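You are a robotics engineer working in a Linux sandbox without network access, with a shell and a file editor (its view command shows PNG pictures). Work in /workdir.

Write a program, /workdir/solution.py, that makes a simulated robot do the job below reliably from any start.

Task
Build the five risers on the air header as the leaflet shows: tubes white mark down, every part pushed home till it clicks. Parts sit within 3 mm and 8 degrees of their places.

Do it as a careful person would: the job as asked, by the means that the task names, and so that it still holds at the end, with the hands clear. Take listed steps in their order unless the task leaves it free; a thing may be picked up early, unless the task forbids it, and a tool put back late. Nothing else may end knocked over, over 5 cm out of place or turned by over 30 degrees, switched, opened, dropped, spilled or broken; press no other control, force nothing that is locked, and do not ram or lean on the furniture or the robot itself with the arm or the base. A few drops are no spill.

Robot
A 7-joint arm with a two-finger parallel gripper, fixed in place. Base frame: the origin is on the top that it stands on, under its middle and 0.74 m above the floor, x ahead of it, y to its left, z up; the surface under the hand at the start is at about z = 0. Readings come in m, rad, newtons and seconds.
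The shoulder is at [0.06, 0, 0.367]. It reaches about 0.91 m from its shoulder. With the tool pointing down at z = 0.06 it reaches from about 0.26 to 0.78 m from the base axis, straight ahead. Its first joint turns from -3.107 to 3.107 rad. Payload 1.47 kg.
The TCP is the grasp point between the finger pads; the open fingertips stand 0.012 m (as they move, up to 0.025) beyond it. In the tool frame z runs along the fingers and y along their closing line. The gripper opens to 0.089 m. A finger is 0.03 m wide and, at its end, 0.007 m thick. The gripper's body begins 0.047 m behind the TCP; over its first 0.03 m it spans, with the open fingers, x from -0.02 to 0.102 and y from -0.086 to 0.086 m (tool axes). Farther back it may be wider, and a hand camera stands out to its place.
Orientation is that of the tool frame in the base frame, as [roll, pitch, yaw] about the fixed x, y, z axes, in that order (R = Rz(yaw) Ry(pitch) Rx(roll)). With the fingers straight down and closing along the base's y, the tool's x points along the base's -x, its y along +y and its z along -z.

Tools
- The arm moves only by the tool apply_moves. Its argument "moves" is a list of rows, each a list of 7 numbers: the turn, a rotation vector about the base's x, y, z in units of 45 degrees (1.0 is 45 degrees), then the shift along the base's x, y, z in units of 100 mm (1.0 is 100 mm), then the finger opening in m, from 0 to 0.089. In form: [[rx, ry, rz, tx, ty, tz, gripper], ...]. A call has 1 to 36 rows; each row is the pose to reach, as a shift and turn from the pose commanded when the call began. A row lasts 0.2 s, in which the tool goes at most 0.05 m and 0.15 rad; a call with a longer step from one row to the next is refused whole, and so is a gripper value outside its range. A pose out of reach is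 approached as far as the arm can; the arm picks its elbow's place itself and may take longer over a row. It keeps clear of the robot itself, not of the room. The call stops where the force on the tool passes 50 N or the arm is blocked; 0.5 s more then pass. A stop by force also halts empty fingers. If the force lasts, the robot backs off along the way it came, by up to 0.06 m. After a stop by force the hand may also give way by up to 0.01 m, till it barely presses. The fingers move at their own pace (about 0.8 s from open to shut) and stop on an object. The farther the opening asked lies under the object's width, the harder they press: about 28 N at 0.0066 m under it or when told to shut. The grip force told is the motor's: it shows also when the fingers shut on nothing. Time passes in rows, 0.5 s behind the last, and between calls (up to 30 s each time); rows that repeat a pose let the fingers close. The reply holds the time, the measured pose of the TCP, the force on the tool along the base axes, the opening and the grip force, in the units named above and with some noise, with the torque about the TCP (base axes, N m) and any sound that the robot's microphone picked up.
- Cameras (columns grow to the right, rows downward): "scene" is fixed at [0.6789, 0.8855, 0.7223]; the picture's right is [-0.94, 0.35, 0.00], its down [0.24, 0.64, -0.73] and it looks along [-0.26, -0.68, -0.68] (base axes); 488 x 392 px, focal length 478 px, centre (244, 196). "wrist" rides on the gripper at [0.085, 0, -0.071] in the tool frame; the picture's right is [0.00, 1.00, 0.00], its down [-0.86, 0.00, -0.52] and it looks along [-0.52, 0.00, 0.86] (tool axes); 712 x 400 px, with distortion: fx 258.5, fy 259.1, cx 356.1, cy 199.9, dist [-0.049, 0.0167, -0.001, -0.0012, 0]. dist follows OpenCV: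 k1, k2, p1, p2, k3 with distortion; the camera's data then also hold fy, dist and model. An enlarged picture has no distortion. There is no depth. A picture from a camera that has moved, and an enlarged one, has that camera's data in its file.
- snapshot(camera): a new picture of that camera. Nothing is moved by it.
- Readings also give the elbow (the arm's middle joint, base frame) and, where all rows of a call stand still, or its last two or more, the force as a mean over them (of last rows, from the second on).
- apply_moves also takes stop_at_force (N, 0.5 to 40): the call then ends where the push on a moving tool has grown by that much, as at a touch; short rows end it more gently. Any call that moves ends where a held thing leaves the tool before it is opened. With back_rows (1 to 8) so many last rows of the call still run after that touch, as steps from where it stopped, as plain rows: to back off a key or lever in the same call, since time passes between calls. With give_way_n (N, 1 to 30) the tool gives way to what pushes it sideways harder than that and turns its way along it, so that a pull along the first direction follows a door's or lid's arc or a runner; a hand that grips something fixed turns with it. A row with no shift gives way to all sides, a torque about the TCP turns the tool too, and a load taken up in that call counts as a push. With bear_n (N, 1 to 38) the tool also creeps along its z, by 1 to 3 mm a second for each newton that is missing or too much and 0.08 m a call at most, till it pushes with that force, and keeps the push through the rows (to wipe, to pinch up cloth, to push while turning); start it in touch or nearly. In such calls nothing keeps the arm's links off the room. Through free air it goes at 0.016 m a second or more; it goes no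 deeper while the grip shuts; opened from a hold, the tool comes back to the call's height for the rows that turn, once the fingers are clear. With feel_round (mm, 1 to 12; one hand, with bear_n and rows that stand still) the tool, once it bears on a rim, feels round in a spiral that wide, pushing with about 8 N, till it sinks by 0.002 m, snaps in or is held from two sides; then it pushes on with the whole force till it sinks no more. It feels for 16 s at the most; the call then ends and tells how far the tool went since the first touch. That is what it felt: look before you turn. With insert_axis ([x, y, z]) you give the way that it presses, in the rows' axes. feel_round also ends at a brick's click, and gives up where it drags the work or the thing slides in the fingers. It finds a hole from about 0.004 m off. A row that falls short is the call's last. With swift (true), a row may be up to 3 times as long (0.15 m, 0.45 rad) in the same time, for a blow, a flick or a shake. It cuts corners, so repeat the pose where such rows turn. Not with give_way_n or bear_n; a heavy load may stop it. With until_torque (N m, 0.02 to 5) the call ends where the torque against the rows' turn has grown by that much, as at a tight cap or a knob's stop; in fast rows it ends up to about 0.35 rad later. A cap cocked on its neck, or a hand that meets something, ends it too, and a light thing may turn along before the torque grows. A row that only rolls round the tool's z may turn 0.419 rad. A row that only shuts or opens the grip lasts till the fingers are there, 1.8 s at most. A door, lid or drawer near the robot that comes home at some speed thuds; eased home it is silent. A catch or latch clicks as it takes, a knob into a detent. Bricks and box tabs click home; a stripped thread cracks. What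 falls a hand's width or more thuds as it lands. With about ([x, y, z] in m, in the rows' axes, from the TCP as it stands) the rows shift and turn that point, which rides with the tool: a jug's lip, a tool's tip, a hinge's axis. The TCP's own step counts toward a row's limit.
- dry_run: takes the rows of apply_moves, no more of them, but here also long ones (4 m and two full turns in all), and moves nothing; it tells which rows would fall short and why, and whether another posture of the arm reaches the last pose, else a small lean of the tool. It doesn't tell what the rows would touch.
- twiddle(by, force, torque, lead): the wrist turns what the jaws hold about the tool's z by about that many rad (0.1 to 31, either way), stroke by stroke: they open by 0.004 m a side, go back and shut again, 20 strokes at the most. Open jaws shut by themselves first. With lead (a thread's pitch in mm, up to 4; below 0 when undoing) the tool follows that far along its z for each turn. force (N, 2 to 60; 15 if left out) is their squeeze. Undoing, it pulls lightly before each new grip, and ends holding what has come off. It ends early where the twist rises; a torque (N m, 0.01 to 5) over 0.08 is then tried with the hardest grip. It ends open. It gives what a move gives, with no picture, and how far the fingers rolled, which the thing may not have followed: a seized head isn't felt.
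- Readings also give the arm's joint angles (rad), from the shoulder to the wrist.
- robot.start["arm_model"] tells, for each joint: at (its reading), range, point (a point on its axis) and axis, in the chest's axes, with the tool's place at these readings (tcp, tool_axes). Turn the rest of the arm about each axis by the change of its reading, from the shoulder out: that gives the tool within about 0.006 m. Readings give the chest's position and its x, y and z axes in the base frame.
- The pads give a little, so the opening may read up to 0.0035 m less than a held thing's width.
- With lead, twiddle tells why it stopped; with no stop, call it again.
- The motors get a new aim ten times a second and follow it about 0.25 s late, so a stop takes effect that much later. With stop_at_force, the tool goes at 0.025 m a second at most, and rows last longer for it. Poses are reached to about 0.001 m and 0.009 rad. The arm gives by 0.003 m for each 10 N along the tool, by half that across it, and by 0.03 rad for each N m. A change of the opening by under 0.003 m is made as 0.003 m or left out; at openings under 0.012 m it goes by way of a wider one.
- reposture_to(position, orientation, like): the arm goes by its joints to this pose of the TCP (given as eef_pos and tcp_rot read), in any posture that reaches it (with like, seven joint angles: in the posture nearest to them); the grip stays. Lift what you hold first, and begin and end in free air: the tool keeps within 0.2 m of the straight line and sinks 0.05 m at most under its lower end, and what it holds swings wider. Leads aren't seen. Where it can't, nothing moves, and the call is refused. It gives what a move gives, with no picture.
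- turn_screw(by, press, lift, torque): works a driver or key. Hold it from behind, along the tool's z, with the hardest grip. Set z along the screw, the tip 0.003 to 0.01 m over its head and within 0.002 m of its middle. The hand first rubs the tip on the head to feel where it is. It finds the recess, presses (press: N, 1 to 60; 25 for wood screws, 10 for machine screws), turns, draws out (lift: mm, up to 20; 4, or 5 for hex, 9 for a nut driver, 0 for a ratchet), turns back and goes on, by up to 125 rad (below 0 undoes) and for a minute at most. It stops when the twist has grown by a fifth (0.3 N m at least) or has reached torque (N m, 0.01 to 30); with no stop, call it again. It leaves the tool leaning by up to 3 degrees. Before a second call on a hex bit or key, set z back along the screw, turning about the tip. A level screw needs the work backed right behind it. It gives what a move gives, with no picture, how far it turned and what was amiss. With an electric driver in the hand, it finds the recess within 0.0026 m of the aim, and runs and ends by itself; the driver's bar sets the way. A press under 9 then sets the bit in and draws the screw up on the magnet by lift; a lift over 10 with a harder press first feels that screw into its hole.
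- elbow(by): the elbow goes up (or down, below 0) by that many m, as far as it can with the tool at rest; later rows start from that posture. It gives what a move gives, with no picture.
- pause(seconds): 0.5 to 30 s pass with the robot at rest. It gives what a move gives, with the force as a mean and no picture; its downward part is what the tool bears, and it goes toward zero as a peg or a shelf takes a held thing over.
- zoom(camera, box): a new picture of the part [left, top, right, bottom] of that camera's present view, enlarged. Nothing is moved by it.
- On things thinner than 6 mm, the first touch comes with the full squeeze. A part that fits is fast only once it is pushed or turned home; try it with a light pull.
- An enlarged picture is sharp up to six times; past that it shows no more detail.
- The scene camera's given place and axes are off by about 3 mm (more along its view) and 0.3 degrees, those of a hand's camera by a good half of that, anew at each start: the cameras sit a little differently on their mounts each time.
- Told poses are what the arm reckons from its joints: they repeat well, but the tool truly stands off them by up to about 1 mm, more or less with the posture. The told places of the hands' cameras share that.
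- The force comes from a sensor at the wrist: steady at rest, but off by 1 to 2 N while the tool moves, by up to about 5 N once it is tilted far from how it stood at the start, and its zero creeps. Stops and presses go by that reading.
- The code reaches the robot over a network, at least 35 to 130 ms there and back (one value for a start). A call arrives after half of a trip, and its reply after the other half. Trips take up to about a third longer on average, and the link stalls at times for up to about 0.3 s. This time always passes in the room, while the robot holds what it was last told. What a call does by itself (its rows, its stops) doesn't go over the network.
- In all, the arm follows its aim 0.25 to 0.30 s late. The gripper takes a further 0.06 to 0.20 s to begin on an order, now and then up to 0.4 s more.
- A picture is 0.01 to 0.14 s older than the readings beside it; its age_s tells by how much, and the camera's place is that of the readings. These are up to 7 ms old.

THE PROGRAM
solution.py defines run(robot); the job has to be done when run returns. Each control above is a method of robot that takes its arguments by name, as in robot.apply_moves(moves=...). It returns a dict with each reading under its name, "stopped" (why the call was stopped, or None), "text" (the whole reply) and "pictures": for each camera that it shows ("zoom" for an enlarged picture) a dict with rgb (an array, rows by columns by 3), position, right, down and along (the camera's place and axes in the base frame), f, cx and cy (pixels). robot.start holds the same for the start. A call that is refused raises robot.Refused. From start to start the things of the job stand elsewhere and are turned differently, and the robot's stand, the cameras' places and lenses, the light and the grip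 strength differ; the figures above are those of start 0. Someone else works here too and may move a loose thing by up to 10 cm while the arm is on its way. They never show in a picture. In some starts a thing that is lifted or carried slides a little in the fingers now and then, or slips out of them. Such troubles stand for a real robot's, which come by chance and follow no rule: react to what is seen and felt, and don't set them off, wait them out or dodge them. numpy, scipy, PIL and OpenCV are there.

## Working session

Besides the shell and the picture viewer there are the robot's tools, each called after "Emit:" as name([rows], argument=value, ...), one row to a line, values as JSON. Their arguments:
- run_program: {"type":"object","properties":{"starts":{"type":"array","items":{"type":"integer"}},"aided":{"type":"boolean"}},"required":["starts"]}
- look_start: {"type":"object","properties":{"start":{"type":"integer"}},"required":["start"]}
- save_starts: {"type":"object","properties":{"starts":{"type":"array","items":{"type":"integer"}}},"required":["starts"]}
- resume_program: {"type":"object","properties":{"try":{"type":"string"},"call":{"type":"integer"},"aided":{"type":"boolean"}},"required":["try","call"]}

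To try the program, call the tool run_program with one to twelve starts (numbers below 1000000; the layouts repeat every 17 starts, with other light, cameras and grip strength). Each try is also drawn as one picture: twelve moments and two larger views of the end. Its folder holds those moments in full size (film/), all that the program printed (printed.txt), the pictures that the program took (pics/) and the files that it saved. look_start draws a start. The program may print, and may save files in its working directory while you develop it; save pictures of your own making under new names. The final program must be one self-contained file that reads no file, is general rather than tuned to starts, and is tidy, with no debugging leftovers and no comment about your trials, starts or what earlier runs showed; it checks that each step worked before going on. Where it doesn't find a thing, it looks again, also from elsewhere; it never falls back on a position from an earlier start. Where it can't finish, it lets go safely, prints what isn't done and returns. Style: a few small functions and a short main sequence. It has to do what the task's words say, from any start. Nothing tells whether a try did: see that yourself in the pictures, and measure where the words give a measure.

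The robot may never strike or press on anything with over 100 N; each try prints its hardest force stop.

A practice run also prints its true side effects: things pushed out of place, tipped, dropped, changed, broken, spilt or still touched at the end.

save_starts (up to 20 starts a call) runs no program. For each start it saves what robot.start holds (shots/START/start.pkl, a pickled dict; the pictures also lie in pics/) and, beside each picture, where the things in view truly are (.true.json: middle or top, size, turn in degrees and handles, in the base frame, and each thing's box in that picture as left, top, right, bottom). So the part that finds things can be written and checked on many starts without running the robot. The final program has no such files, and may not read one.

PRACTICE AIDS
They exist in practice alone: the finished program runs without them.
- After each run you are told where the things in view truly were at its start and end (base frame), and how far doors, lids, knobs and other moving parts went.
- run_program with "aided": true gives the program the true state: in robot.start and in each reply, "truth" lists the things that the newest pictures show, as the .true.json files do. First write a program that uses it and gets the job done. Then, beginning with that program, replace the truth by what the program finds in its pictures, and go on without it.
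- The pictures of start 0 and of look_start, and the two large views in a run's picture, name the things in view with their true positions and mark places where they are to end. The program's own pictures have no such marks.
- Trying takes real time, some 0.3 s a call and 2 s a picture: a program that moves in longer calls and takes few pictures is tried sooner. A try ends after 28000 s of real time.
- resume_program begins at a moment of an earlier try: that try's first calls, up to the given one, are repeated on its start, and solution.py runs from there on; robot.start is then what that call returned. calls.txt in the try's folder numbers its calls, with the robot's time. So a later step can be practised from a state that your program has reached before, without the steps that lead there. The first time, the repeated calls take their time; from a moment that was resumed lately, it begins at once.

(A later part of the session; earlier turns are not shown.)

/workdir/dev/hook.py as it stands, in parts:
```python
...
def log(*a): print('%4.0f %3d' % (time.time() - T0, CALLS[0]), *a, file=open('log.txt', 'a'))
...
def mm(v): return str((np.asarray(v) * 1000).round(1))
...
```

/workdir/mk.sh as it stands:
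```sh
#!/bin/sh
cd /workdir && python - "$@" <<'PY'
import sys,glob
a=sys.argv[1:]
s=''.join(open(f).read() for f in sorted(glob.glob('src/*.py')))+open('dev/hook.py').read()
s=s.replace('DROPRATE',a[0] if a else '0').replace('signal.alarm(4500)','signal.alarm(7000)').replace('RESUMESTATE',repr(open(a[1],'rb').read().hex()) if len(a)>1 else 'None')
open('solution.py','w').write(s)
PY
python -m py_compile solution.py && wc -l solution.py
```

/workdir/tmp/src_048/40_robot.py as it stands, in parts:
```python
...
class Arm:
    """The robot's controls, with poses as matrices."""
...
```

Emit:
run_program(starts=[5001,5002,5003,5004,5005,5006,5007,5008,5009,5010,5011,5012])

```text
start 5001: the program ran to its end; ended at 1569 s after 1016 calls; force stops 0; side effects: none; picture: runs/048_start5001/film.png
truly, at the start (base frame, m): short blue tube middle [0.188, 0.161, 0.031], turned 0.0 degrees; green-banded check valve middle [0.465, 0.37, 0.01], turned -93.0 degrees; short blue tube middle [0.228, 0.161, 0.031], turned 0.0 degrees; push-in gauge middle [0.696, 0.199, 0.032], turned 41.0 degrees; long blue tube middle [0.188, 0.251, 0.044], turned 0.0 degrees; red-handled valve middle [0.595, 0.349, 0.01], turned -160.0 degrees; short blue tube middle [0.268, 0.161, 0.031], turned 0.0 degrees; push-in coupler middle [0.75, 0.336, 0.01], turned 83.0 degrees; yellow dust plug middle [0.566, 0.232, 0.009], turned 68.0 degrees; long blue tube middle [0.228, 0.251, 0.044], turned 0.0 degrees; black end cap middle [0.516, 0.1, 0.01], turned -70.0 degrees; long blue tube middle [0.268, 0.251, 0.044], turned 0.0 degrees; red-handled valve middle [0.878, 0.095, 0.01], turned -131.0 degrees; short blue tube middle [0.188, 0.206, 0.031], turned 0.0 degrees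; push-in coupler middle [0.629, 0.064, 0.01], turned -76.0 degrees; yellow dust plug middle [0.509, 0.045, 0.01], turned 66.0 degrees
truly, at the end (base frame, m): short blue tube middle [0.42, 0.19, 0.164], turned -34.0 degrees; green-banded check valve middle [0.35, 0.19, 0.097], turned 30.0 degrees; short blue tube middle [0.35, 0.19, 0.132], turned -10.0 degrees; push-in gauge middle [0.35, 0.19, 0.164], turned 64.0 degrees; long blue tube middle [0.42, 0.19, 0.075], turned -23.0 degrees; red-handled valve middle [0.56, 0.183, 0.126], turned 0.0 degrees; push-in coupler middle [0.42, 0.19, 0.204], turned 96.0 degrees; yellow dust plug middle [0.42, 0.19, 0.236], turned 65.0 degrees; long blue tube middle [0.49, 0.19, 0.075], turned 1.0 degrees; black end cap middle [0.49, 0.19, 0.111], turned 165.0 degrees; long blue tube middle [0.56, 0.19, 0.075], turned 135.0 degrees; red-handled valve middle [0.421, 0.183, 0.126], turned 4.0 degrees; short blue tube middle [0.56, 0.19, 0.164], turned 119.0 degrees; push-in coupler middle [0.56, 0.19, 0.204], turned 149.0 degrees; yellow dust plug middle [0.56, 0.19, 0.236], turned -105.0 degrees; short blue tube middle [0.63, 0.19, 0.132], turned 112.0 degrees
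setback: the gauge could not be gripped
setback: the part slipped out of the fingers
setback: the part slipped out of the fingers

start 5002: the program ran to its end; ended at 1846 s after 1217 calls; force stops 0; side effects: none; picture: runs/048_start5002/film.png
truly, at the start (base frame, m): short blue tube middle [0.138, -0.289, 0.031], turned 0.0 degrees; green-banded check valve middle [0.561, -0.112, 0.01], turned -155.0 degrees; short blue tube middle [0.178, -0.289, 0.031], turned 0.0 degrees; push-in gauge middle [0.519, -0.207, 0.018], turned 21.0 degrees; long blue tube middle [0.138, -0.199, 0.044], turned 0.0 degrees; red-handled valve middle [0.322, -0.097, 0.012], turned 122.0 degrees; short blue tube middle [0.218, -0.289, 0.031], turned 0.0 degrees; push-in coupler middle [0.648, -0.133, 0.01], turned -79.0 degrees; yellow dust plug middle [0.776, -0.401, 0.01], turned 9.0 degrees; long blue tube middle [0.178, -0.199, 0.044], turned 0.0 degrees; black end cap middle [0.688, -0.238, 0.02], turned 93.0 degrees; long blue tube middle [0.218, -0.199, 0.044], turned 0.0 degrees; red-handled valve middle [0.848, -0.243, 0.012], turned -7.0 degrees; short blue tube middle [0.138, -0.244, 0.031], turned 0.0 degrees; push-in coupler middle [0.492, -0.158, 0.01], turned 148.0 degrees; yellow dust plug middle [0.477, -0.426, 0.01], turned 149.0 degrees
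truly, at the end (base frame, m): short blue tube middle [0.51, -0.26, 0.164], turned -103.0 degrees; green-banded check valve middle [0.3, -0.26, 0.097], turned 151.0 degrees; short blue tube middle [0.58, -0.26, 0.132], turned -180.0 degrees; push-in gauge middle [0.3, -0.26, 0.164], turned -51.0 degrees; long blue tube middle [0.51, -0.26, 0.075], turned 161.0 degrees; red-handled valve middle [0.37, -0.267, 0.126], turned 1.0 degrees; push-in coupler middle [0.51, -0.26, 0.204], turned 14.0 degrees; yellow dust plug middle [0.37, -0.26, 0.236], turned -7.0 degrees; long blue tube middle [0.44, -0.26, 0.075], turned 44.0 degrees; black end cap middle [0.44, -0.26, 0.111], turned 151.0 degrees; long blue tube middle [0.37, -0.26, 0.075], turned 0.0 degrees; red-handled valve middle [0.51, -0.267, 0.126], turned 2.0 degrees; push-in coupler middle [0.37, -0.26, 0.204], turned -60.0 degrees; yellow dust plug middle [0.51, -0.26, 0.236], turned 177.0 degrees; short blue tube middle [0.3, -0.26, 0.132], turned 14.0 degrees; white flow valve middle [0.58, -0.266, 0.097], turned -3.0 degrees
setback: the part slipped out of the fingers
setback: the short tube is not where it was thought to be
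setback: the part slipped out of the fingers
setback: the red valve is not where it was thought to be
setback: the part slipped out of the fingers

start 5003: the program ran to its end; ended at 1500 s after 958 calls; force stops 0; side effects: none; picture: runs/048_start5003/film.png
truly, at the start (base frame, m): short blue tube middle [0.617, 0.39, 0.031], turned -135.0 degrees; green-banded check valve middle [0.281, 0.106, 0.01], turned -178.0 degrees; short blue tube middle [0.589, 0.361, 0.031], turned -135.0 degrees; push-in gauge middle [0.177, 0.094, 0.022], turned 24.0 degrees; long blue tube middle [0.681, 0.326, 0.044], turned -135.0 degrees; red-handled valve middle [0.397, 0.266, 0.012], turned 65.0 degrees; short blue tube middle [0.561, 0.333, 0.031], turned -135.0 degrees; push-in coupler middle [0.191, -0.254, 0.01], turned 91.0 degrees; yellow dust plug middle [0.189, 0.16, 0.01], turned 62.0 degrees; long blue tube middle [0.653, 0.298, 0.044], turned -135.0 degrees; black end cap middle [0.343, 0.153, 0.01], turned 34.0 degrees; long blue tube middle [0.624, 0.269, 0.044], turned -135.0 degrees; red-handled valve middle [0.296, -0.158, 0.012], turned 80.0 degrees; short blue tube middle [0.649, 0.358, 0.031], turned -135.0 degrees; push-in coupler middle [0.484, 0.052, 0.01], turned 16.0 degrees; yellow dust plug middle [0.245, -0.066, 0.02], turned 42.0 degrees
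truly, at the end (base frame, m): short blue tube middle [0.375, 0.106, 0.164], turned 79.0 degrees; green-banded check valve middle [0.523, 0.254, 0.097], turned -158.0 degrees; short blue tube middle [0.325, 0.057, 0.132], turned 44.0 degrees; push-in gauge middle [0.523, 0.254, 0.164], turned 144.0 degrees; long blue tube middle [0.375, 0.106, 0.075], turned 22.0 degrees; red-handled valve middle [0.469, 0.21, 0.126], turned -134.0 degrees; push-in coupler middle [0.375, 0.106, 0.204], turned -119.0 degrees; yellow dust plug middle [0.474, 0.205, 0.236], turned 63.0 degrees; long blue tube middle [0.424, 0.156, 0.075], turned 5.0 degrees; black end cap middle [0.424, 0.156, 0.111], turned 30.0 degrees; long blue tube middle [0.474, 0.205, 0.075], turned 11.0 degrees; red-handled valve middle [0.37, 0.111, 0.126], turned -135.0 degrees; short blue tube middle [0.474, 0.205, 0.164], turned 90.0 degrees; push-in coupler middle [0.474, 0.205, 0.204], turned -165.0 degrees; yellow dust plug middle [0.375, 0.106, 0.236], turned 43.0 degrees; short blue tube middle [0.523, 0.254, 0.132], turned -119.0 degrees
setback: the end cap could not be gripped

start 5004: the program ran to its end; ended at 1466 s after 962 calls; force stops 0; side effects: none; picture: runs/048_start5004/film.png
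truly, at the start (base frame, m): short blue tube middle [-0.001, -0.267, 0.031], turned -45.0 degrees; green-banded check valve middle [0.179, -0.497, 0.01], turned 113.0 degrees; short blue tube middle [0.028, -0.295, 0.031], turned -45.0 degrees; push-in gauge middle [0.12, -0.595, 0.022], turned 122.0 degrees; long blue tube middle [0.063, -0.203, 0.044], turned -45.0 degrees; red-handled valve middle [0.139, -0.446, 0.01], turned 84.0 degrees; short blue tube middle [0.056, -0.323, 0.031], turned -45.0 degrees; push-in coupler middle [0.383, -0.758, 0.01], turned 14.0 degrees; yellow dust plug middle [0.381, -0.695, 0.009], turned 141.0 degrees; long blue tube middle [0.091, -0.231, 0.044], turned -45.0 degrees; black end cap middle [0.346, -0.704, 0.01], turned 80.0 degrees; long blue tube middle [0.12, -0.259, 0.044], turned -45.0 degrees; red-handled valve middle [0.38, -0.466, 0.012], turned 131.0 degrees; short blue tube middle [0.031, -0.235, 0.031], turned -45.0 degrees; push-in coupler middle [0.426, -0.502, 0.01], turned -130.0 degrees; yellow dust plug middle [0.518, -0.446, 0.01], turned -72.0 degrees
truly, at the end (base frame, m): short blue tube middle [0.184, -0.41, 0.164], turned -33.0 degrees; green-banded check valve middle [0.134, -0.361, 0.097], turned 120.0 degrees; push-in gauge middle [0.134, -0.361, 0.164], turned -58.0 degrees; long blue tube middle [0.184, -0.41, 0.075], turned -39.0 degrees; red-handled valve middle [0.179, -0.415, 0.126], turned -45.0 degrees; push-in coupler middle [0.184, -0.41, 0.204], turned -90.0 degrees; yellow dust plug middle [0.283, -0.509, 0.236], turned -105.0 degrees; long blue tube middle [0.233, -0.46, 0.075], turned 168.0 degrees; black end cap middle [0.233, -0.46, 0.111], turned 105.0 degrees; long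 blue tube middle [0.283, -0.509, 0.075], turned -176.0 degrees; red-handled valve middle [0.278, -0.514, 0.126], turned -44.0 degrees; short blue tube middle [0.283, -0.509, 0.164], turned -176.0 degrees; push-in coupler middle [0.283, -0.509, 0.204], turned 3.0 degrees; yellow dust plug middle [0.184, -0.41, 0.236], turned -122.0 degrees; short blue tube middle [0.332, -0.559, 0.132], turned -172.0 degrees; white flow valve middle [0.328, -0.563, 0.097], turned -46.0 degrees

start 5005: the program ran to its end; ended at 1439 s after 930 calls; force stops 0; side effects: none; picture: runs/048_start5005/film.png
truly, at the start (base frame, m): short blue tube middle [0.188, -0.239, 0.031], turned 0.0 degrees; green-banded check valve middle [0.426, -0.265, 0.01], turned -91.0 degrees; short blue tube middle [0.228, -0.239, 0.031], turned 0.0 degrees; push-in gauge middle [0.661, -0.335, 0.022], turned -98.0 degrees; long blue tube middle [0.188, -0.149, 0.044], turned 0.0 degrees; red-handled valve middle [0.797, -0.217, 0.02], turned -9.0 degrees; short blue tube middle [0.268, -0.239, 0.031], turned 0.0 degrees; push-in coupler middle [0.687, -0.08, 0.01], turned 13.0 degrees; yellow dust plug middle [0.791, -0.062, 0.01], turned -132.0 degrees; long blue tube middle [0.228, -0.149, 0.044], turned 0.0 degrees; black end cap middle [0.699, -0.041, 0.01], turned -137.0 degrees; long blue tube middle [0.268, -0.149, 0.044], turned 0.0 degrees; red-handled valve middle [0.646, -0.04, 0.01], turned 177.0 degrees; short blue tube middle [0.188, -0.194, 0.031], turned 0.0 degrees; push-in coupler middle [0.586, -0.336, 0.01], turned -63.0 degrees; yellow dust plug middle [0.527, -0.154, 0.01], turned 92.0 degrees
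truly, at the end (base frame, m): short blue tube middle [0.42, -0.21, 0.164], turned 30.0 degrees; green-banded check valve middle [0.35, -0.21, 0.097], turned 166.0 degrees; short blue tube middle [0.35, -0.21, 0.132], turned 30.0 degrees; push-in gauge middle [0.35, -0.21, 0.164], turned 28.0 degrees; long blue tube middle [0.42, -0.21, 0.075], turned -12.0 degrees; red-handled valve middle [0.56, -0.217, 0.126], turned 2.0 degrees; short blue tube middle [0.35, -0.21, 0.062], turned 20.0 degrees; push-in coupler middle [0.42, -0.21, 0.204], turned -33.0 degrees; yellow dust plug middle [0.42, -0.21, 0.236], turned 56.0 degrees; long blue tube middle [0.49, -0.21, 0.075], turned -76.0 degrees; black end cap middle [0.49, -0.21, 0.111], turned -16.0 degrees; long blue tube middle [0.56, -0.21, 0.075], turned 150.0 degrees; red-handled valve middle [0.42, -0.217, 0.126], turned 1.0 degrees; short blue tube middle [0.56, -0.21, 0.164], turned -180.0 degrees; push-in coupler middle [0.56, -0.21, 0.204], turned 21.0 degrees; yellow dust plug middle [0.56, -0.21, 0.236], turned 153.0 degrees

start 5006: the program ran to its end; ended at 1269 s after 874 calls; force stops 0; side effects: none; picture: runs/048_start5006/film.png
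truly, at the start (base frame, m): short blue tube middle [0.812, -0.161, 0.031], turned -180.0 degrees; green-banded check valve middle [0.384, -0.067, 0.01], turned 19.0 degrees; short blue tube middle [0.772, -0.161, 0.031], turned -180.0 degrees; push-in gauge middle [0.283, -0.369, 0.022], turned -95.0 degrees; long blue tube middle [0.812, -0.251, 0.044], turned -180.0 degrees; red-handled valve middle [0.434, -0.127, 0.01], turned 154.0 degrees; short blue tube middle [0.732, -0.161, 0.031], turned -180.0 degrees; push-in coupler middle [0.297, -0.079, 0.01], turned 18.0 degrees; yellow dust plug middle [0.366, -0.396, 0.01], turned 79.0 degrees; long blue tube middle [0.772, -0.251, 0.044], turned -180.0 degrees; black end cap middle [0.447, -0.069, 0.01], turned 133.0 degrees; long blue tube middle [0.732, -0.251, 0.044], turned -180.0 degrees; red-handled valve middle [0.11, -0.355, 0.012], turned -177.0 degrees; short blue tube middle [0.812, -0.206, 0.031], turned -180.0 degrees; push-in coupler middle [0.171, -0.074, 0.01], turned 167.0 degrees; yellow dust plug middle [0.304, 0.011, 0.01], turned 50.0 degrees
truly, at the end (base frame, m): short blue tube middle [0.58, -0.19, 0.164], turned 170.0 degrees; green-banded check valve middle [0.65, -0.19, 0.097], turned 46.0 degrees; short blue tube middle [0.65, -0.19, 0.132], turned 168.0 degrees; push-in gauge middle [0.65, -0.19, 0.164], turned 59.0 degrees; long blue tube middle [0.58, -0.19, 0.075], turned 172.0 degrees; red-handled valve middle [0.44, -0.183, 0.126], turned 180.0 degrees; push-in coupler middle [0.44, -0.19, 0.204], turned 179.0 degrees; yellow dust plug middle [0.44, -0.19, 0.236], turned 15.0 degrees; long blue tube middle [0.51, -0.19, 0.075], turned -178.0 degrees; black end cap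 middle [0.51, -0.19, 0.111], turned 4.0 degrees; long blue tube middle [0.44, -0.19, 0.075], turned 19.0 degrees; red-handled valve middle [0.58, -0.183, 0.126], turned 179.0 degrees; short blue tube middle [0.44, -0.19, 0.164], turned 21.0 degrees; push-in coupler middle [0.58, -0.19, 0.204], turned -6.0 degrees; yellow dust plug middle [0.58, -0.19, 0.236], turned -166.0 degrees; white flow valve middle [0.37, -0.184, 0.097], turned -178.0 degrees

start 5007: the program ran to its end; ended at 1465 s after 919 calls; force stops 0; side effects: none; picture: runs/048_start5007/film.png
truly, at the start (base frame, m): short blue tube middle [0.688, 0.46, 0.031], turned -135.0 degrees; green-banded check valve middle [0.297, 0.201, 0.01], turned 67.0 degrees; short blue tube middle [0.66, 0.432, 0.031], turned -135.0 degrees; push-in gauge middle [0.477, 0.057, 0.022], turned 107.0 degrees; long blue tube middle [0.752, 0.397, 0.044], turned -135.0 degrees; red-handled valve middle [0.376, 0.286, 0.01], turned 102.0 degrees; short blue tube middle [0.631, 0.404, 0.031], turned -135.0 degrees; push-in coupler middle [0.59, 0.219, 0.01], turned -30.0 degrees; yellow dust plug middle [0.272, 0.049, 0.02], turned 104.0 degrees; long blue tube middle [0.723, 0.368, 0.044], turned -135.0 degrees; black end cap middle [0.34, 0.023, 0.02], turned -109.0 degrees; long blue tube middle [0.695, 0.34, 0.044], turned -135.0 degrees; red-handled valve middle [0.35, -0.117, 0.012], turned 76.0 degrees; short blue tube middle [0.72, 0.429, 0.031], turned -135.0 degrees; push-in coupler middle [0.175, 0.075, 0.01], turned -169.0 degrees; yellow dust plug middle [0.172, 0.216, 0.01], turned 49.0 degrees
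truly, at the end (base frame, m): green-banded check valve middle [0.594, 0.325, 0.097], turned 58.0 degrees; short blue tube middle [0.396, 0.127, 0.132], turned 56.0 degrees; push-in gauge middle [0.594, 0.325, 0.164], turned -62.0 degrees; long blue tube middle [0.445, 0.177, 0.075], turned 2.0 degrees; red-handled valve middle [0.54, 0.28, 0.126], turned -134.0 degrees; push-in coupler middle [0.544, 0.276, 0.204], turned 89.0 degrees; yellow dust plug middle [0.544, 0.276, 0.236], turned -138.0 degrees; long blue tube middle [0.495, 0.226, 0.075], turned -106.0 degrees; black end cap middle [0.495, 0.226, 0.111], turned 44.0 degrees; long blue tube middle [0.544, 0.276, 0.075], turned -134.0 degrees; red-handled valve middle [0.441, 0.181, 0.126], turned -135.0 degrees; push-in coupler middle [0.445, 0.177, 0.204], turned -171.0 degrees; yellow dust plug middle [0.445, 0.177, 0.236], turned 1.0 degrees; short blue tube middle [0.594, 0.325, 0.132], turned -123.0 degrees; white flow valve middle [0.392, 0.132, 0.097], turned -135.0 degrees; bronze silencer middle [0.396, 0.127, 0.168], turned -150.0 degrees

start 5008: the program ran to its end; ended at 1477 s after 973 calls; force stops 0; side effects: none; picture: runs/048_start5008/film.png
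truly, at the start (base frame, m): short blue tube middle [0.247, -0.019, 0.031], turned -45.0 degrees; green-banded check valve middle [0.487, -0.148, 0.01], turned -135.0 degrees; short blue tube middle [0.275, -0.047, 0.031], turned -45.0 degrees; push-in gauge middle [0.368, -0.243, 0.022], turned -18.0 degrees; long blue tube middle [0.31, 0.045, 0.044], turned -45.0 degrees; red-handled valve middle [0.678, -0.368, 0.02], turned -36.0 degrees; short blue tube middle [0.303, -0.076, 0.031], turned -45.0 degrees; push-in coupler middle [0.522, -0.401, 0.01], turned 167.0 degrees; yellow dust plug middle [0.569, -0.531, 0.01], turned -175.0 degrees; long blue tube middle [0.339, 0.016, 0.044], turned -45.0 degrees; black end cap middle [0.737, -0.466, 0.02], turned -31.0 degrees; long blue tube middle [0.367, -0.012, 0.044], turned -45.0 degrees; red-handled valve middle [0.764, -0.401, 0.021], turned -68.0 degrees; short blue tube middle [0.279, 0.013, 0.031], turned -45.0 degrees; push-in coupler middle [0.632, -0.529, 0.01], turned -75.0 degrees; yellow dust plug middle [0.689, -0.266, 0.01], turned -66.0 degrees
truly, at the end (base frame, m): green-banded check valve middle [0.382, -0.113, 0.097], turned -14.0 degrees; short blue tube middle [0.58, -0.311, 0.132], turned 104.0 degrees; push-in gauge middle [0.382, -0.113, 0.164], turned 19.0 degrees; long blue tube middle [0.53, -0.262, 0.075], turned 140.0 degrees; red-handled valve middle [0.526, -0.266, 0.126], turned -44.0 degrees; push-in coupler middle [0.431, -0.163, 0.204], turned -180.0 degrees; yellow dust plug middle [0.53, -0.262, 0.236], turned -142.0 degrees; long blue tube middle [0.481, -0.212, 0.075], turned -105.0 degrees; black end cap middle [0.481, -0.212, 0.111], turned 114.0 degrees; long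 blue tube middle [0.431, -0.163, 0.075], turned -58.0 degrees; red-handled valve middle [0.427, -0.167, 0.126], turned -44.0 degrees; short blue tube middle [0.431, -0.163, 0.164], turned -76.0 degrees; push-in coupler middle [0.53, -0.262, 0.204], turned 88.0 degrees; yellow dust plug middle [0.431, -0.163, 0.236], turned -20.0 degrees; short blue tube middle [0.382, -0.113, 0.132], turned -60.0 degrees; white flow valve middle [0.576, -0.315, 0.097], turned -45.0 degrees

start 5009: the program ran to its end; ended at 1725 s after 1138 calls; force stops 0; side effects: none; picture: runs/048_start5009/film.png
truly, at the start (base frame, m): short blue tube middle [0.138, -0.239, 0.031], turned 0.0 degrees; green-banded check valve middle [0.403, -0.102, 0.01], turned -103.0 degrees; short blue tube middle [0.178, -0.239, 0.031], turned 0.0 degrees; push-in gauge middle [0.699, -0.004, 0.022], turned 132.0 degrees; long blue tube middle [0.138, -0.149, 0.044], turned 0.0 degrees; red-handled valve middle [0.621, -0.07, 0.01], turned -32.0 degrees; short blue tube middle [0.218, -0.239, 0.031], turned 0.0 degrees; push-in coupler middle [0.838, -0.039, 0.01], turned 11.0 degrees; yellow dust plug middle [0.781, -0.145, 0.02], turned -23.0 degrees; long blue tube middle [0.178, -0.149, 0.044], turned 0.0 degrees; black end cap middle [0.622, -0.285, 0.01], turned 55.0 degrees; long blue tube middle [0.218, -0.149, 0.044], turned 0.0 degrees; red-handled valve middle [0.612, -0.152, 0.01], turned 180.0 degrees; short blue tube middle [0.138, -0.194, 0.031], turned 0.0 degrees; push-in coupler middle [0.707, -0.19, 0.02], turned -19.0 degrees; yellow dust plug middle [0.805, -0.307, 0.01], turned -129.0 degrees
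truly, at the end (base frame, m): short blue tube middle [0.51, -0.21, 0.164], turned -168.0 degrees; green-banded check valve middle [0.3, -0.21, 0.097], turned 166.0 degrees; short blue tube middle [0.58, -0.21, 0.132], turned -123.0 degrees; push-in gauge middle [0.3, -0.21, 0.164], turned -105.0 degrees; long blue tube middle [0.51, -0.21, 0.075], turned -84.0 degrees; red-handled valve middle [0.51, -0.217, 0.126], turned 0.0 degrees; push-in coupler middle [0.51, -0.21, 0.204], turned -37.0 degrees; yellow dust plug middle [0.37, -0.21, 0.236], turned -179.0 degrees; long blue tube middle [0.44, -0.21, 0.075], turned 28.0 degrees; black end cap middle [0.44, -0.21, 0.111], turned 166.0 degrees; long blue tube middle [0.37, -0.21, 0.075], turned 12.0 degrees; red-handled valve middle [0.37, -0.217, 0.126], turned -1.0 degrees; short blue tube middle [0.37, -0.21, 0.164], turned 30.0 degrees; push-in coupler middle [0.37, -0.21, 0.204], turned -117.0 degrees; yellow dust plug middle [0.51, -0.21, 0.236], turned -125.0 degrees; short blue tube middle [0.3, -0.21, 0.132], turned 15.0 degrees
setback: the red valve could not be gripped
setback: the red valve could not be gripped
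setback: the part slipped out of the fingers
setback: the red valve is not where it was thought to be
setback: the red valve does not click
setback: the part slipped out of the fingers

start 5010: the program ran to its end; ended at 1699 s after 1083 calls; force stops 0; side effects: none; picture: runs/048_start5010/film.png
truly, at the start (base frame, m): short blue tube middle [0.688, 0.46, 0.031], turned -135.0 degrees; green-banded check valve middle [0.27, 0.164, 0.01], turned -139.0 degrees; short blue tube middle [0.66, 0.432, 0.031], turned -135.0 degrees; push-in gauge middle [0.382, -0.111, 0.022], turned 76.0 degrees; long blue tube middle [0.752, 0.397, 0.044], turned -135.0 degrees; red-handled valve middle [0.442, 0.317, 0.01], turned 105.0 degrees; short blue tube middle [0.631, 0.404, 0.031], turned -135.0 degrees; push-in coupler middle [0.243, 0.008, 0.02], turned -109.0 degrees; yellow dust plug middle [0.352, -0.214, 0.01], turned -157.0 degrees; long blue tube middle [0.723, 0.368, 0.044], turned -135.0 degrees; black end cap middle [0.153, 0.005, 0.01], turned -134.0 degrees; long blue tube middle [0.695, 0.34, 0.044], turned -135.0 degrees; red-handled valve middle [0.421, 0.091, 0.011], turned -169.0 degrees; short blue tube middle [0.72, 0.429, 0.031], turned -135.0 degrees; push-in coupler middle [0.313, -0.175, 0.01], turned 56.0 degrees; yellow dust plug middle [0.59, -0.068, 0.01], turned -24.0 degrees
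truly, at the end (base frame, m): short blue tube middle [0.544, 0.276, 0.164], turned -152.0 degrees; green-banded check valve middle [0.594, 0.325, 0.097], turned 61.0 degrees; short blue tube middle [0.594, 0.325, 0.132], turned -138.0 degrees; push-in gauge middle [0.594, 0.325, 0.164], turned -86.0 degrees; long blue tube middle [0.544, 0.276, 0.075], turned -148.0 degrees; red-handled valve middle [0.441, 0.181, 0.126], turned -133.0 degrees; short blue tube middle [0.594, 0.325, 0.062], turned -137.0 degrees; push-in coupler middle [0.445, 0.177, 0.204], turned 15.0 degrees; yellow dust plug middle [0.544, 0.276, 0.236], turned 70.0 degrees; long blue tube middle [0.495, 0.226, 0.075], turned -138.0 degrees; black end cap middle [0.495, 0.226, 0.111], turned -22.0 degrees; long blue tube middle [0.445, 0.177, 0.075], turned 74.0 degrees; red-handled valve middle [0.54, 0.28, 0.126], turned -135.0 degrees; short blue tube middle [0.445, 0.177, 0.164], turned 72.0 degrees; push-in coupler middle [0.544, 0.276, 0.204], turned 73.0 degrees; yellow dust plug middle [0.445, 0.177, 0.236], turned 135.0 degrees
setback: the white valve could not be gripped
setback: the white valve could not be gripped

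start 5011: the program ran to its end; ended at 1580 s after 1059 calls; force stops 0; side effects: none; picture: runs/048_start5011/film.png
truly, at the start (base frame, m): short blue tube middle [0.688, 0.46, 0.031], turned -135.0 degrees; green-banded check valve middle [0.569, 0.142, 0.01], turned 76.0 degrees; short blue tube middle [0.66, 0.432, 0.031], turned -135.0 degrees; push-in gauge middle [0.406, 0.264, 0.022], turned 17.0 degrees; long blue tube middle [0.752, 0.397, 0.044], turned -135.0 degrees; red-handled valve middle [0.194, -0.038, 0.015], turned -61.0 degrees; short blue tube middle [0.631, 0.404, 0.031], turned -135.0 degrees; push-in coupler middle [0.489, 0.057, 0.01], turned 89.0 degrees; yellow dust plug middle [0.255, 0.097, 0.01], turned -153.0 degrees; long blue tube middle [0.723, 0.368, 0.044], turned -135.0 degrees; black end cap middle [0.195, 0.038, 0.01], turned 149.0 degrees; long blue tube middle [0.695, 0.34, 0.044], turned -135.0 degrees; red-handled valve middle [0.236, -0.094, 0.01], turned -137.0 degrees; short blue tube middle [0.72, 0.429, 0.031], turned -135.0 degrees; push-in coupler middle [0.412, 0.092, 0.01], turned 109.0 degrees; yellow dust plug middle [0.578, 0.214, 0.01], turned -59.0 degrees
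truly, at the end (base frame, m): short blue tube middle [0.544, 0.276, 0.164], turned -148.0 degrees; green-banded check valve middle [0.594, 0.325, 0.097], turned 61.0 degrees; short blue tube middle [0.594, 0.325, 0.132], turned -133.0 degrees; push-in gauge middle [0.594, 0.325, 0.164], turned 118.0 degrees; long blue tube middle [0.544, 0.276, 0.075], turned -141.0 degrees; red-handled valve middle [0.441, 0.181, 0.126], turned -134.0 degrees; short blue tube middle [0.594, 0.325, 0.062], turned -135.0 degrees; push-in coupler middle [0.445, 0.177, 0.204], turned 29.0 degrees; yellow dust plug middle [0.544, 0.276, 0.236], turned 90.0 degrees; long blue tube middle [0.495, 0.226, 0.075], turned -140.0 degrees; black end cap middle [0.495, 0.226, 0.111], turned 47.0 degrees; long blue tube middle [0.445, 0.177, 0.075], turned 75.0 degrees; red-handled valve middle [0.54, 0.28, 0.126], turned -134.0 degrees; short blue tube middle [0.445, 0.177, 0.164], turned 85.0 degrees; push-in coupler middle [0.544, 0.276, 0.204], turned 111.0 degrees; yellow dust plug middle [0.445, 0.177, 0.236], turned 38.0 degrees

start 5012: the program ran to its end; ended at 1354 s after 993 calls; force stops 0; side effects: none; picture: runs/048_start5012/film.png
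truly, at the start (base frame, m): short blue tube middle [0.812, -0.161, 0.031], turned -180.0 degrees; green-banded check valve middle [0.125, -0.211, 0.02], turned 161.0 degrees; short blue tube middle [0.772, -0.161, 0.031], turned -180.0 degrees; push-in gauge middle [0.228, -0.402, 0.022], turned 133.0 degrees; long blue tube middle [0.812, -0.251, 0.044], turned -180.0 degrees; red-handled valve middle [0.3, -0.11, 0.012], turned 38.0 degrees; short blue tube middle [0.732, -0.161, 0.031], turned -180.0 degrees; push-in coupler middle [0.444, -0.117, 0.01], turned -85.0 degrees; yellow dust plug middle [0.35, -0.101, 0.01], turned -87.0 degrees; long blue tube middle [0.772, -0.251, 0.044], turned -180.0 degrees; black end cap middle [0.254, -0.25, 0.02], turned -59.0 degrees; long blue tube middle [0.732, -0.251, 0.044], turned -180.0 degrees; red-handled valve middle [0.093, -0.314, 0.01], turned 71.0 degrees; short blue tube middle [0.812, -0.206, 0.031], turned -180.0 degrees; push-in coupler middle [0.436, -0.236, 0.012], turned 55.0 degrees; yellow dust plug middle [0.525, -0.106, 0.01], turned 137.0 degrees
truly, at the end (base frame, m): short blue tube middle [0.58, -0.19, 0.164], turned 170.0 degrees; green-banded check valve middle [0.65, -0.19, 0.097], turned -10.0 degrees; short blue tube middle [0.65, -0.19, 0.132], turned -176.0 degrees; push-in gauge middle [0.65, -0.19, 0.164], turned -65.0 degrees; long blue tube middle [0.58, -0.19, 0.075], turned -175.0 degrees; red-handled valve middle [0.44, -0.183, 0.126], turned 180.0 degrees; push-in coupler middle [0.58, -0.19, 0.204], turned 30.0 degrees; yellow dust plug middle [0.58, -0.19, 0.236], turned 75.0 degrees; long blue tube middle [0.51, -0.19, 0.075], turned -161.0 degrees; black end cap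 middle [0.51, -0.19, 0.111], turned 0.0 degrees; long blue tube middle [0.44, -0.19, 0.075], turned 17.0 degrees; red-handled valve middle [0.58, -0.183, 0.126], turned -179.0 degrees; push-in coupler middle [0.44, -0.19, 0.204], turned -64.0 degrees; yellow dust plug middle [0.44, -0.19, 0.236], turned 141.0 degrees; short blue tube middle [0.37, -0.19, 0.132], turned 31.0 degrees; white flow valve middle [0.37, -0.184, 0.097], turned 180.0 degrees
setback: the part slipped out of the fingers
setback: the arm would not take the way planned
setback: the arm would not take the way planned
setback: the arm would not take the way planned
setback: the arm would not take the way planned
setback: the arm would not take the way planned
```

```bash
cd /workdir; python - <<'E'
import glob,cv2,numpy as np
D=sorted(glob.glob('runs/048_*'))
for n,part in enumerate((D[:6],D[6:])):
    tiles=[]
    for d in part:
        im=cv2.imread(d+'/film.png'); h,w=im.shape[:2]
        t=cv2.imread(sorted(glob.glob(d+'/film/11_*'))[0])[:,70:570]
        t=cv2.resize(t,None,fx=1.3,fy=1.3,interpolation=cv2.INTER_CUBIC); cv2.putText(t,d[-4:],(5,22),0,.8,(0,0,255),2); tiles.append(t)
    cv2.imwrite('tmp/end%d.png'%n,np.vstack([np.hstack(tiles[:3]),np.hstack(tiles[3:])]))
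E
cat runs/048_start5012/printed.txt; awk '{print $4}' runs/048_start5012/calls.txt | uniq -c | awk '$1>14'; grep -c . runs/048_start5012/calls.txt; grep -i "refus" runs/048_start5012/calls.txt | head
```

```text
setback: the part slipped out of the fingers
setback: the arm would not take the way planned
setback: the arm would not take the way planned
setback: the arm would not take the way planned
setback: the arm would not take the way planned
setback: the arm would not take the way planned
908
```

View /workdir/tmp/end0.png

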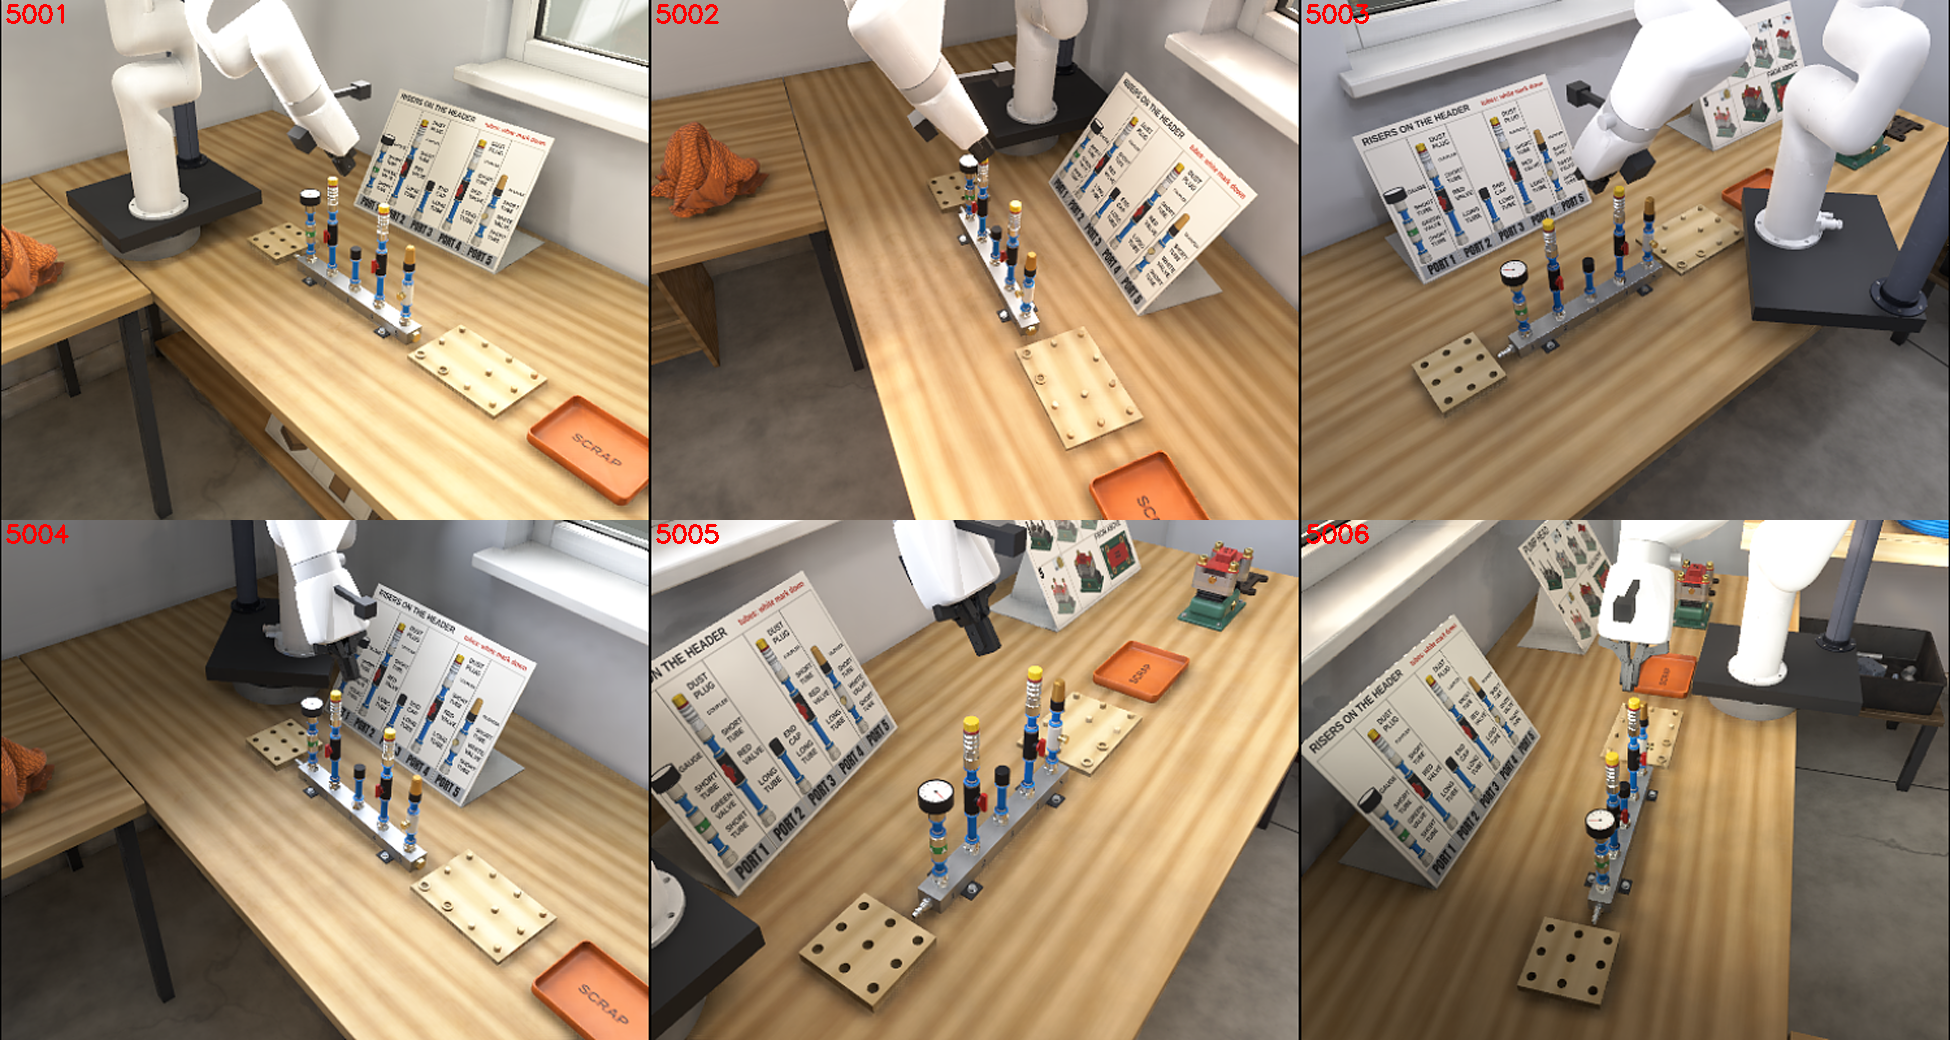

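View /workdir/tmp/end1.png

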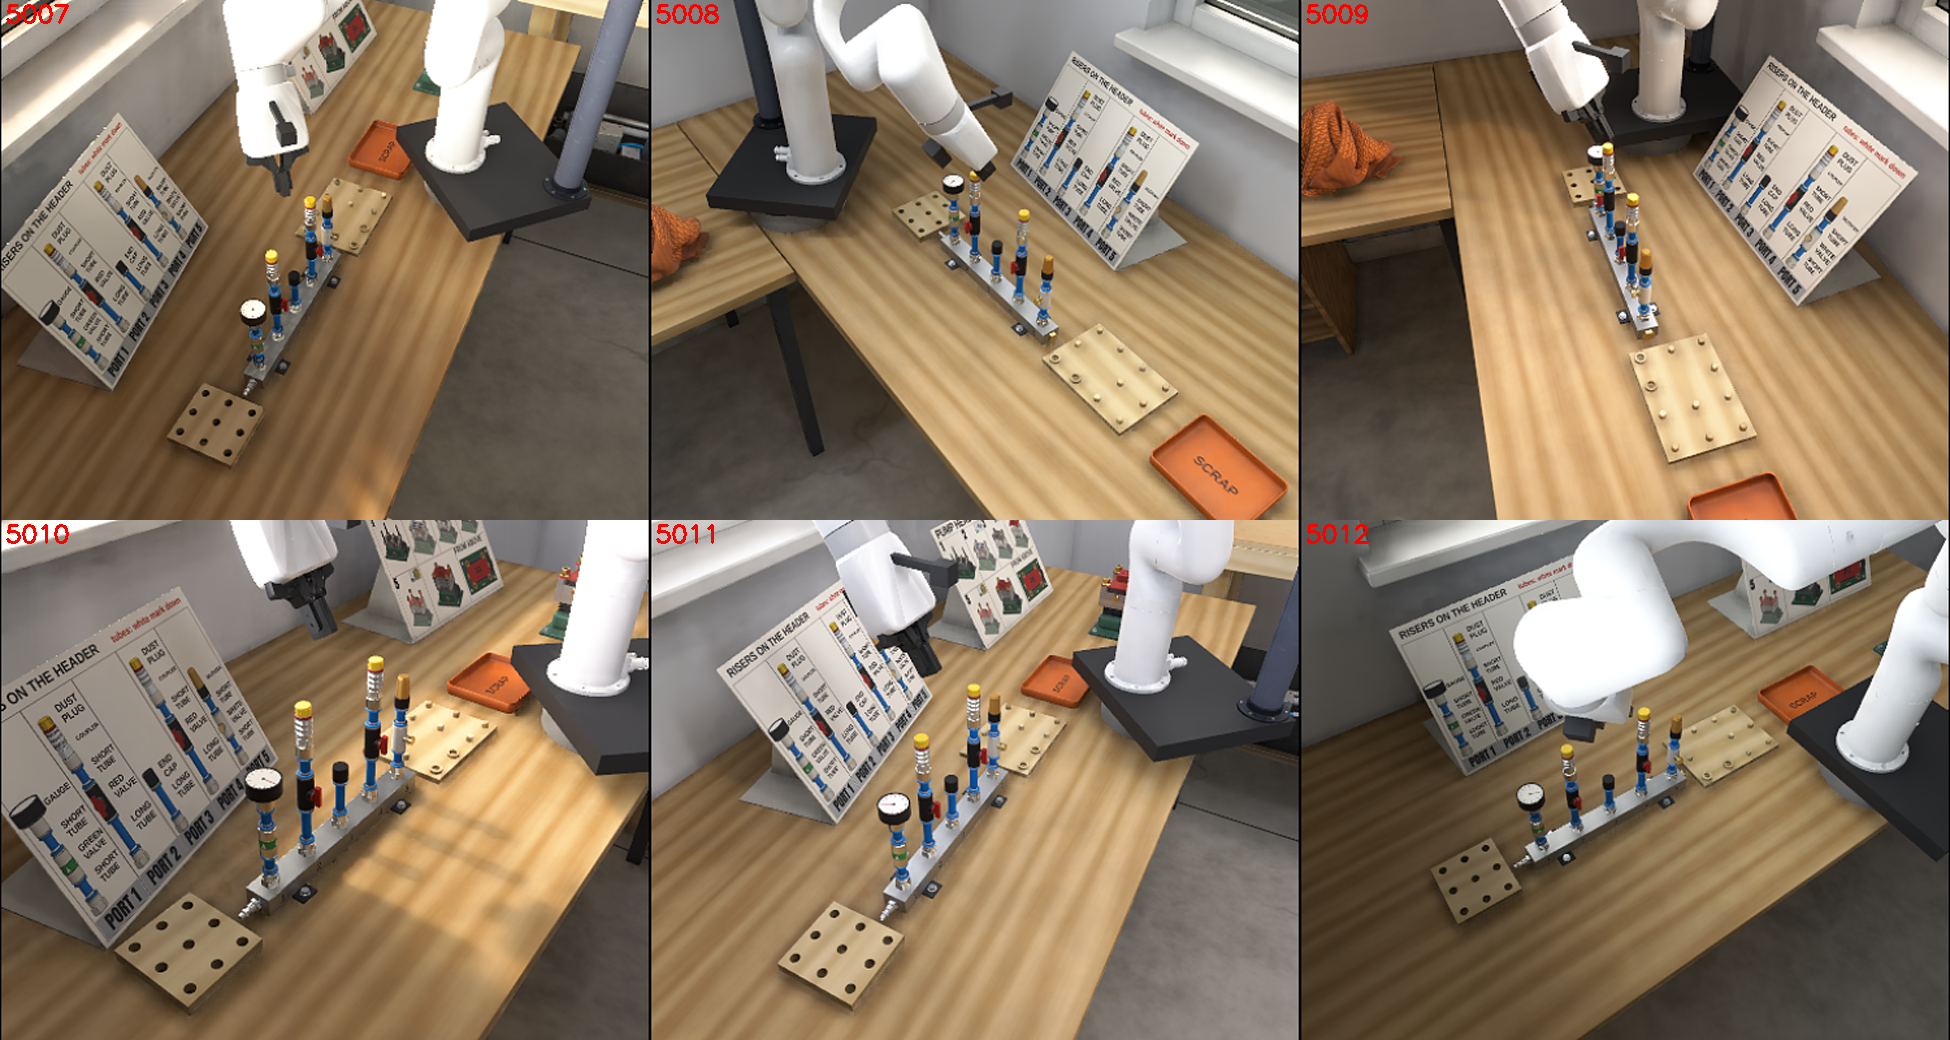

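```bash
cd /workdir; cat >> dev/hook.py <<'E'
_swing = Arm.swing
def swing(self, q, pose):
    try: return _swing(self, q, pose)
    except self.robot.Refused as e:
        log('  REFUSED', TAG[0], 'from', self.q.round(2), 'to', q.round(2), mm(pose[:3, 3]), str(e)[:200]); raise
Arm.swing = swing
E
./mk.sh 0
```

```text
1980 solution.py
```

Emit:
run_program(starts=[5012,5010,5009])

```text
start 5012: the program ran to its end; ended at 1416 s after 1051 calls; force stops 0; side effects: none; picture: runs/049_start5012/film.png
truly, at the start (base frame, m): short blue tube middle [0.812, -0.161, 0.031], turned -180.0 degrees; green-banded check valve middle [0.125, -0.211, 0.02], turned 161.0 degrees; short blue tube middle [0.772, -0.161, 0.031], turned -180.0 degrees; push-in gauge middle [0.228, -0.402, 0.022], turned 133.0 degrees; long blue tube middle [0.812, -0.251, 0.044], turned -180.0 degrees; red-handled valve middle [0.3, -0.11, 0.012], turned 38.0 degrees; short blue tube middle [0.732, -0.161, 0.031], turned -180.0 degrees; push-in coupler middle [0.444, -0.117, 0.01], turned -85.0 degrees; yellow dust plug middle [0.35, -0.101, 0.01], turned -87.0 degrees; long blue tube middle [0.772, -0.251, 0.044], turned -180.0 degrees; black end cap middle [0.254, -0.25, 0.02], turned -59.0 degrees; long blue tube middle [0.732, -0.251, 0.044], turned -180.0 degrees; red-handled valve middle [0.093, -0.314, 0.01], turned 71.0 degrees; short blue tube middle [0.812, -0.206, 0.031], turned -180.0 degrees; push-in coupler middle [0.436, -0.236, 0.012], turned 55.0 degrees; yellow dust plug middle [0.525, -0.106, 0.01], turned 137.0 degrees
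truly, at the end (base frame, m): green-banded check valve middle [0.65, -0.19, 0.097], turned 26.0 degrees; short blue tube middle [0.65, -0.19, 0.132], turned -162.0 degrees; push-in gauge middle [0.65, -0.19, 0.164], turned -69.0 degrees; long blue tube middle [0.44, -0.19, 0.075], turned -44.0 degrees; red-handled valve middle [0.58, -0.183, 0.126], turned 179.0 degrees; push-in coupler middle [0.44, -0.19, 0.204], turned -43.0 degrees; yellow dust plug middle [0.44, -0.19, 0.236], turned -132.0 degrees; long blue tube middle [0.51, -0.19, 0.075], turned -162.0 degrees; black end cap middle [0.51, -0.19, 0.111], turned 0.0 degrees; long blue tube middle [0.58, -0.19, 0.075], turned 167.0 degrees; red-handled valve middle [0.44, -0.183, 0.126], turned -179.0 degrees; short blue tube middle [0.58, -0.19, 0.164], turned 179.0 degrees; push-in coupler middle [0.58, -0.19, 0.204], turned 66.0 degrees; yellow dust plug middle [0.58, -0.19, 0.236], turned 139.0 degrees; short blue tube middle [0.37, -0.19, 0.132], turned 29.0 degrees; white flow valve middle [0.37, -0.184, 0.097], turned 180.0 degrees
setback: the arm would not take the way planned
setback: the arm would not take the way planned
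setback: the arm would not take the way planned
setback: the arm would not take the way planned
setback: the arm would not take the way planned
setback: the part slipped out of the fingers
setback: the part slipped out of the fingers

start 5010: the program ran to its end; ended at 1452 s after 941 calls; force stops 0; side effects: none; picture: runs/049_start5010/film.png
truly, at the start (base frame, m): short blue tube middle [0.688, 0.46, 0.031], turned -135.0 degrees; green-banded check valve middle [0.27, 0.164, 0.01], turned -139.0 degrees; short blue tube middle [0.66, 0.432, 0.031], turned -135.0 degrees; push-in gauge middle [0.382, -0.111, 0.022], turned 76.0 degrees; long blue tube middle [0.752, 0.397, 0.044], turned -135.0 degrees; red-handled valve middle [0.442, 0.317, 0.01], turned 105.0 degrees; short blue tube middle [0.631, 0.404, 0.031], turned -135.0 degrees; push-in coupler middle [0.243, 0.008, 0.02], turned -109.0 degrees; yellow dust plug middle [0.352, -0.214, 0.01], turned -157.0 degrees; long blue tube middle [0.723, 0.368, 0.044], turned -135.0 degrees; black end cap middle [0.153, 0.005, 0.01], turned -134.0 degrees; long blue tube middle [0.695, 0.34, 0.044], turned -135.0 degrees; red-handled valve middle [0.421, 0.091, 0.011], turned -169.0 degrees; short blue tube middle [0.72, 0.429, 0.031], turned -135.0 degrees; push-in coupler middle [0.313, -0.175, 0.01], turned 56.0 degrees; yellow dust plug middle [0.59, -0.068, 0.01], turned -24.0 degrees
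truly, at the end (base frame, m): short blue tube middle [0.544, 0.276, 0.164], turned -150.0 degrees; green-banded check valve middle [0.594, 0.325, 0.097], turned 62.0 degrees; short blue tube middle [0.594, 0.325, 0.132], turned -135.0 degrees; push-in gauge middle [0.594, 0.325, 0.164], turned -86.0 degrees; long blue tube middle [0.544, 0.276, 0.075], turned -151.0 degrees; red-handled valve middle [0.441, 0.181, 0.126], turned -135.0 degrees; short blue tube middle [0.594, 0.325, 0.062], turned -135.0 degrees; push-in coupler middle [0.445, 0.177, 0.204], turned 16.0 degrees; yellow dust plug middle [0.544, 0.276, 0.236], turned 69.0 degrees; long blue tube middle [0.495, 0.226, 0.075], turned -126.0 degrees; black end cap middle [0.495, 0.226, 0.111], turned -25.0 degrees; long blue tube middle [0.445, 0.177, 0.075], turned 74.0 degrees; red-handled valve middle [0.54, 0.28, 0.126], turned -135.0 degrees; short blue tube middle [0.445, 0.177, 0.164], turned 75.0 degrees; push-in coupler middle [0.544, 0.276, 0.204], turned 60.0 degrees; yellow dust plug middle [0.445, 0.177, 0.236], turned 135.0 degrees

start 5009: the program ran to its end; ended at 1410 s after 925 calls; force stops 0; side effects: none; picture: runs/049_start5009/film.png
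truly, at the start (base frame, m): short blue tube middle [0.138, -0.239, 0.031], turned 0.0 degrees; green-banded check valve middle [0.403, -0.102, 0.01], turned -103.0 degrees; short blue tube middle [0.178, -0.239, 0.031], turned 0.0 degrees; push-in gauge middle [0.699, -0.004, 0.022], turned 132.0 degrees; long blue tube middle [0.138, -0.149, 0.044], turned 0.0 degrees; red-handled valve middle [0.621, -0.07, 0.01], turned -32.0 degrees; short blue tube middle [0.218, -0.239, 0.031], turned 0.0 degrees; push-in coupler middle [0.838, -0.039, 0.01], turned 11.0 degrees; yellow dust plug middle [0.781, -0.145, 0.02], turned -23.0 degrees; long blue tube middle [0.178, -0.149, 0.044], turned 0.0 degrees; black end cap middle [0.622, -0.285, 0.01], turned 55.0 degrees; long blue tube middle [0.218, -0.149, 0.044], turned 0.0 degrees; red-handled valve middle [0.612, -0.152, 0.01], turned 180.0 degrees; short blue tube middle [0.138, -0.194, 0.031], turned 0.0 degrees; push-in coupler middle [0.707, -0.19, 0.02], turned -19.0 degrees; yellow dust plug middle [0.805, -0.307, 0.01], turned -129.0 degrees
truly, at the end (base frame, m): short blue tube middle [0.51, -0.21, 0.164], turned -165.0 degrees; green-banded check valve middle [0.3, -0.21, 0.097], turned 166.0 degrees; short blue tube middle [0.58, -0.21, 0.132], turned -121.0 degrees; push-in gauge middle [0.3, -0.21, 0.164], turned -117.0 degrees; long blue tube middle [0.51, -0.21, 0.075], turned -74.0 degrees; red-handled valve middle [0.51, -0.217, 0.126], turned 1.0 degrees; push-in coupler middle [0.51, -0.21, 0.204], turned -1.0 degrees; yellow dust plug middle [0.37, -0.21, 0.236], turned 165.0 degrees; long blue tube middle [0.44, -0.21, 0.075], turned 30.0 degrees; black end cap middle [0.44, -0.21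, 0.111], turned 165.0 degrees; long blue tube middle [0.37, -0.21, 0.075], turned 38.0 degrees; red-handled valve middle [0.37, -0.217, 0.126], turned 1.0 degrees; short blue tube middle [0.37, -0.21, 0.164], turned 29.0 degrees; push-in coupler middle [0.37, -0.21, 0.204], turned -45.0 degrees; yellow dust plug middle [0.51, -0.21, 0.236], turned -123.0 degrees; short blue tube middle [0.3, -0.21, 0.132], turned 31.0 degrees
setback: the red valve could not be gripped
```

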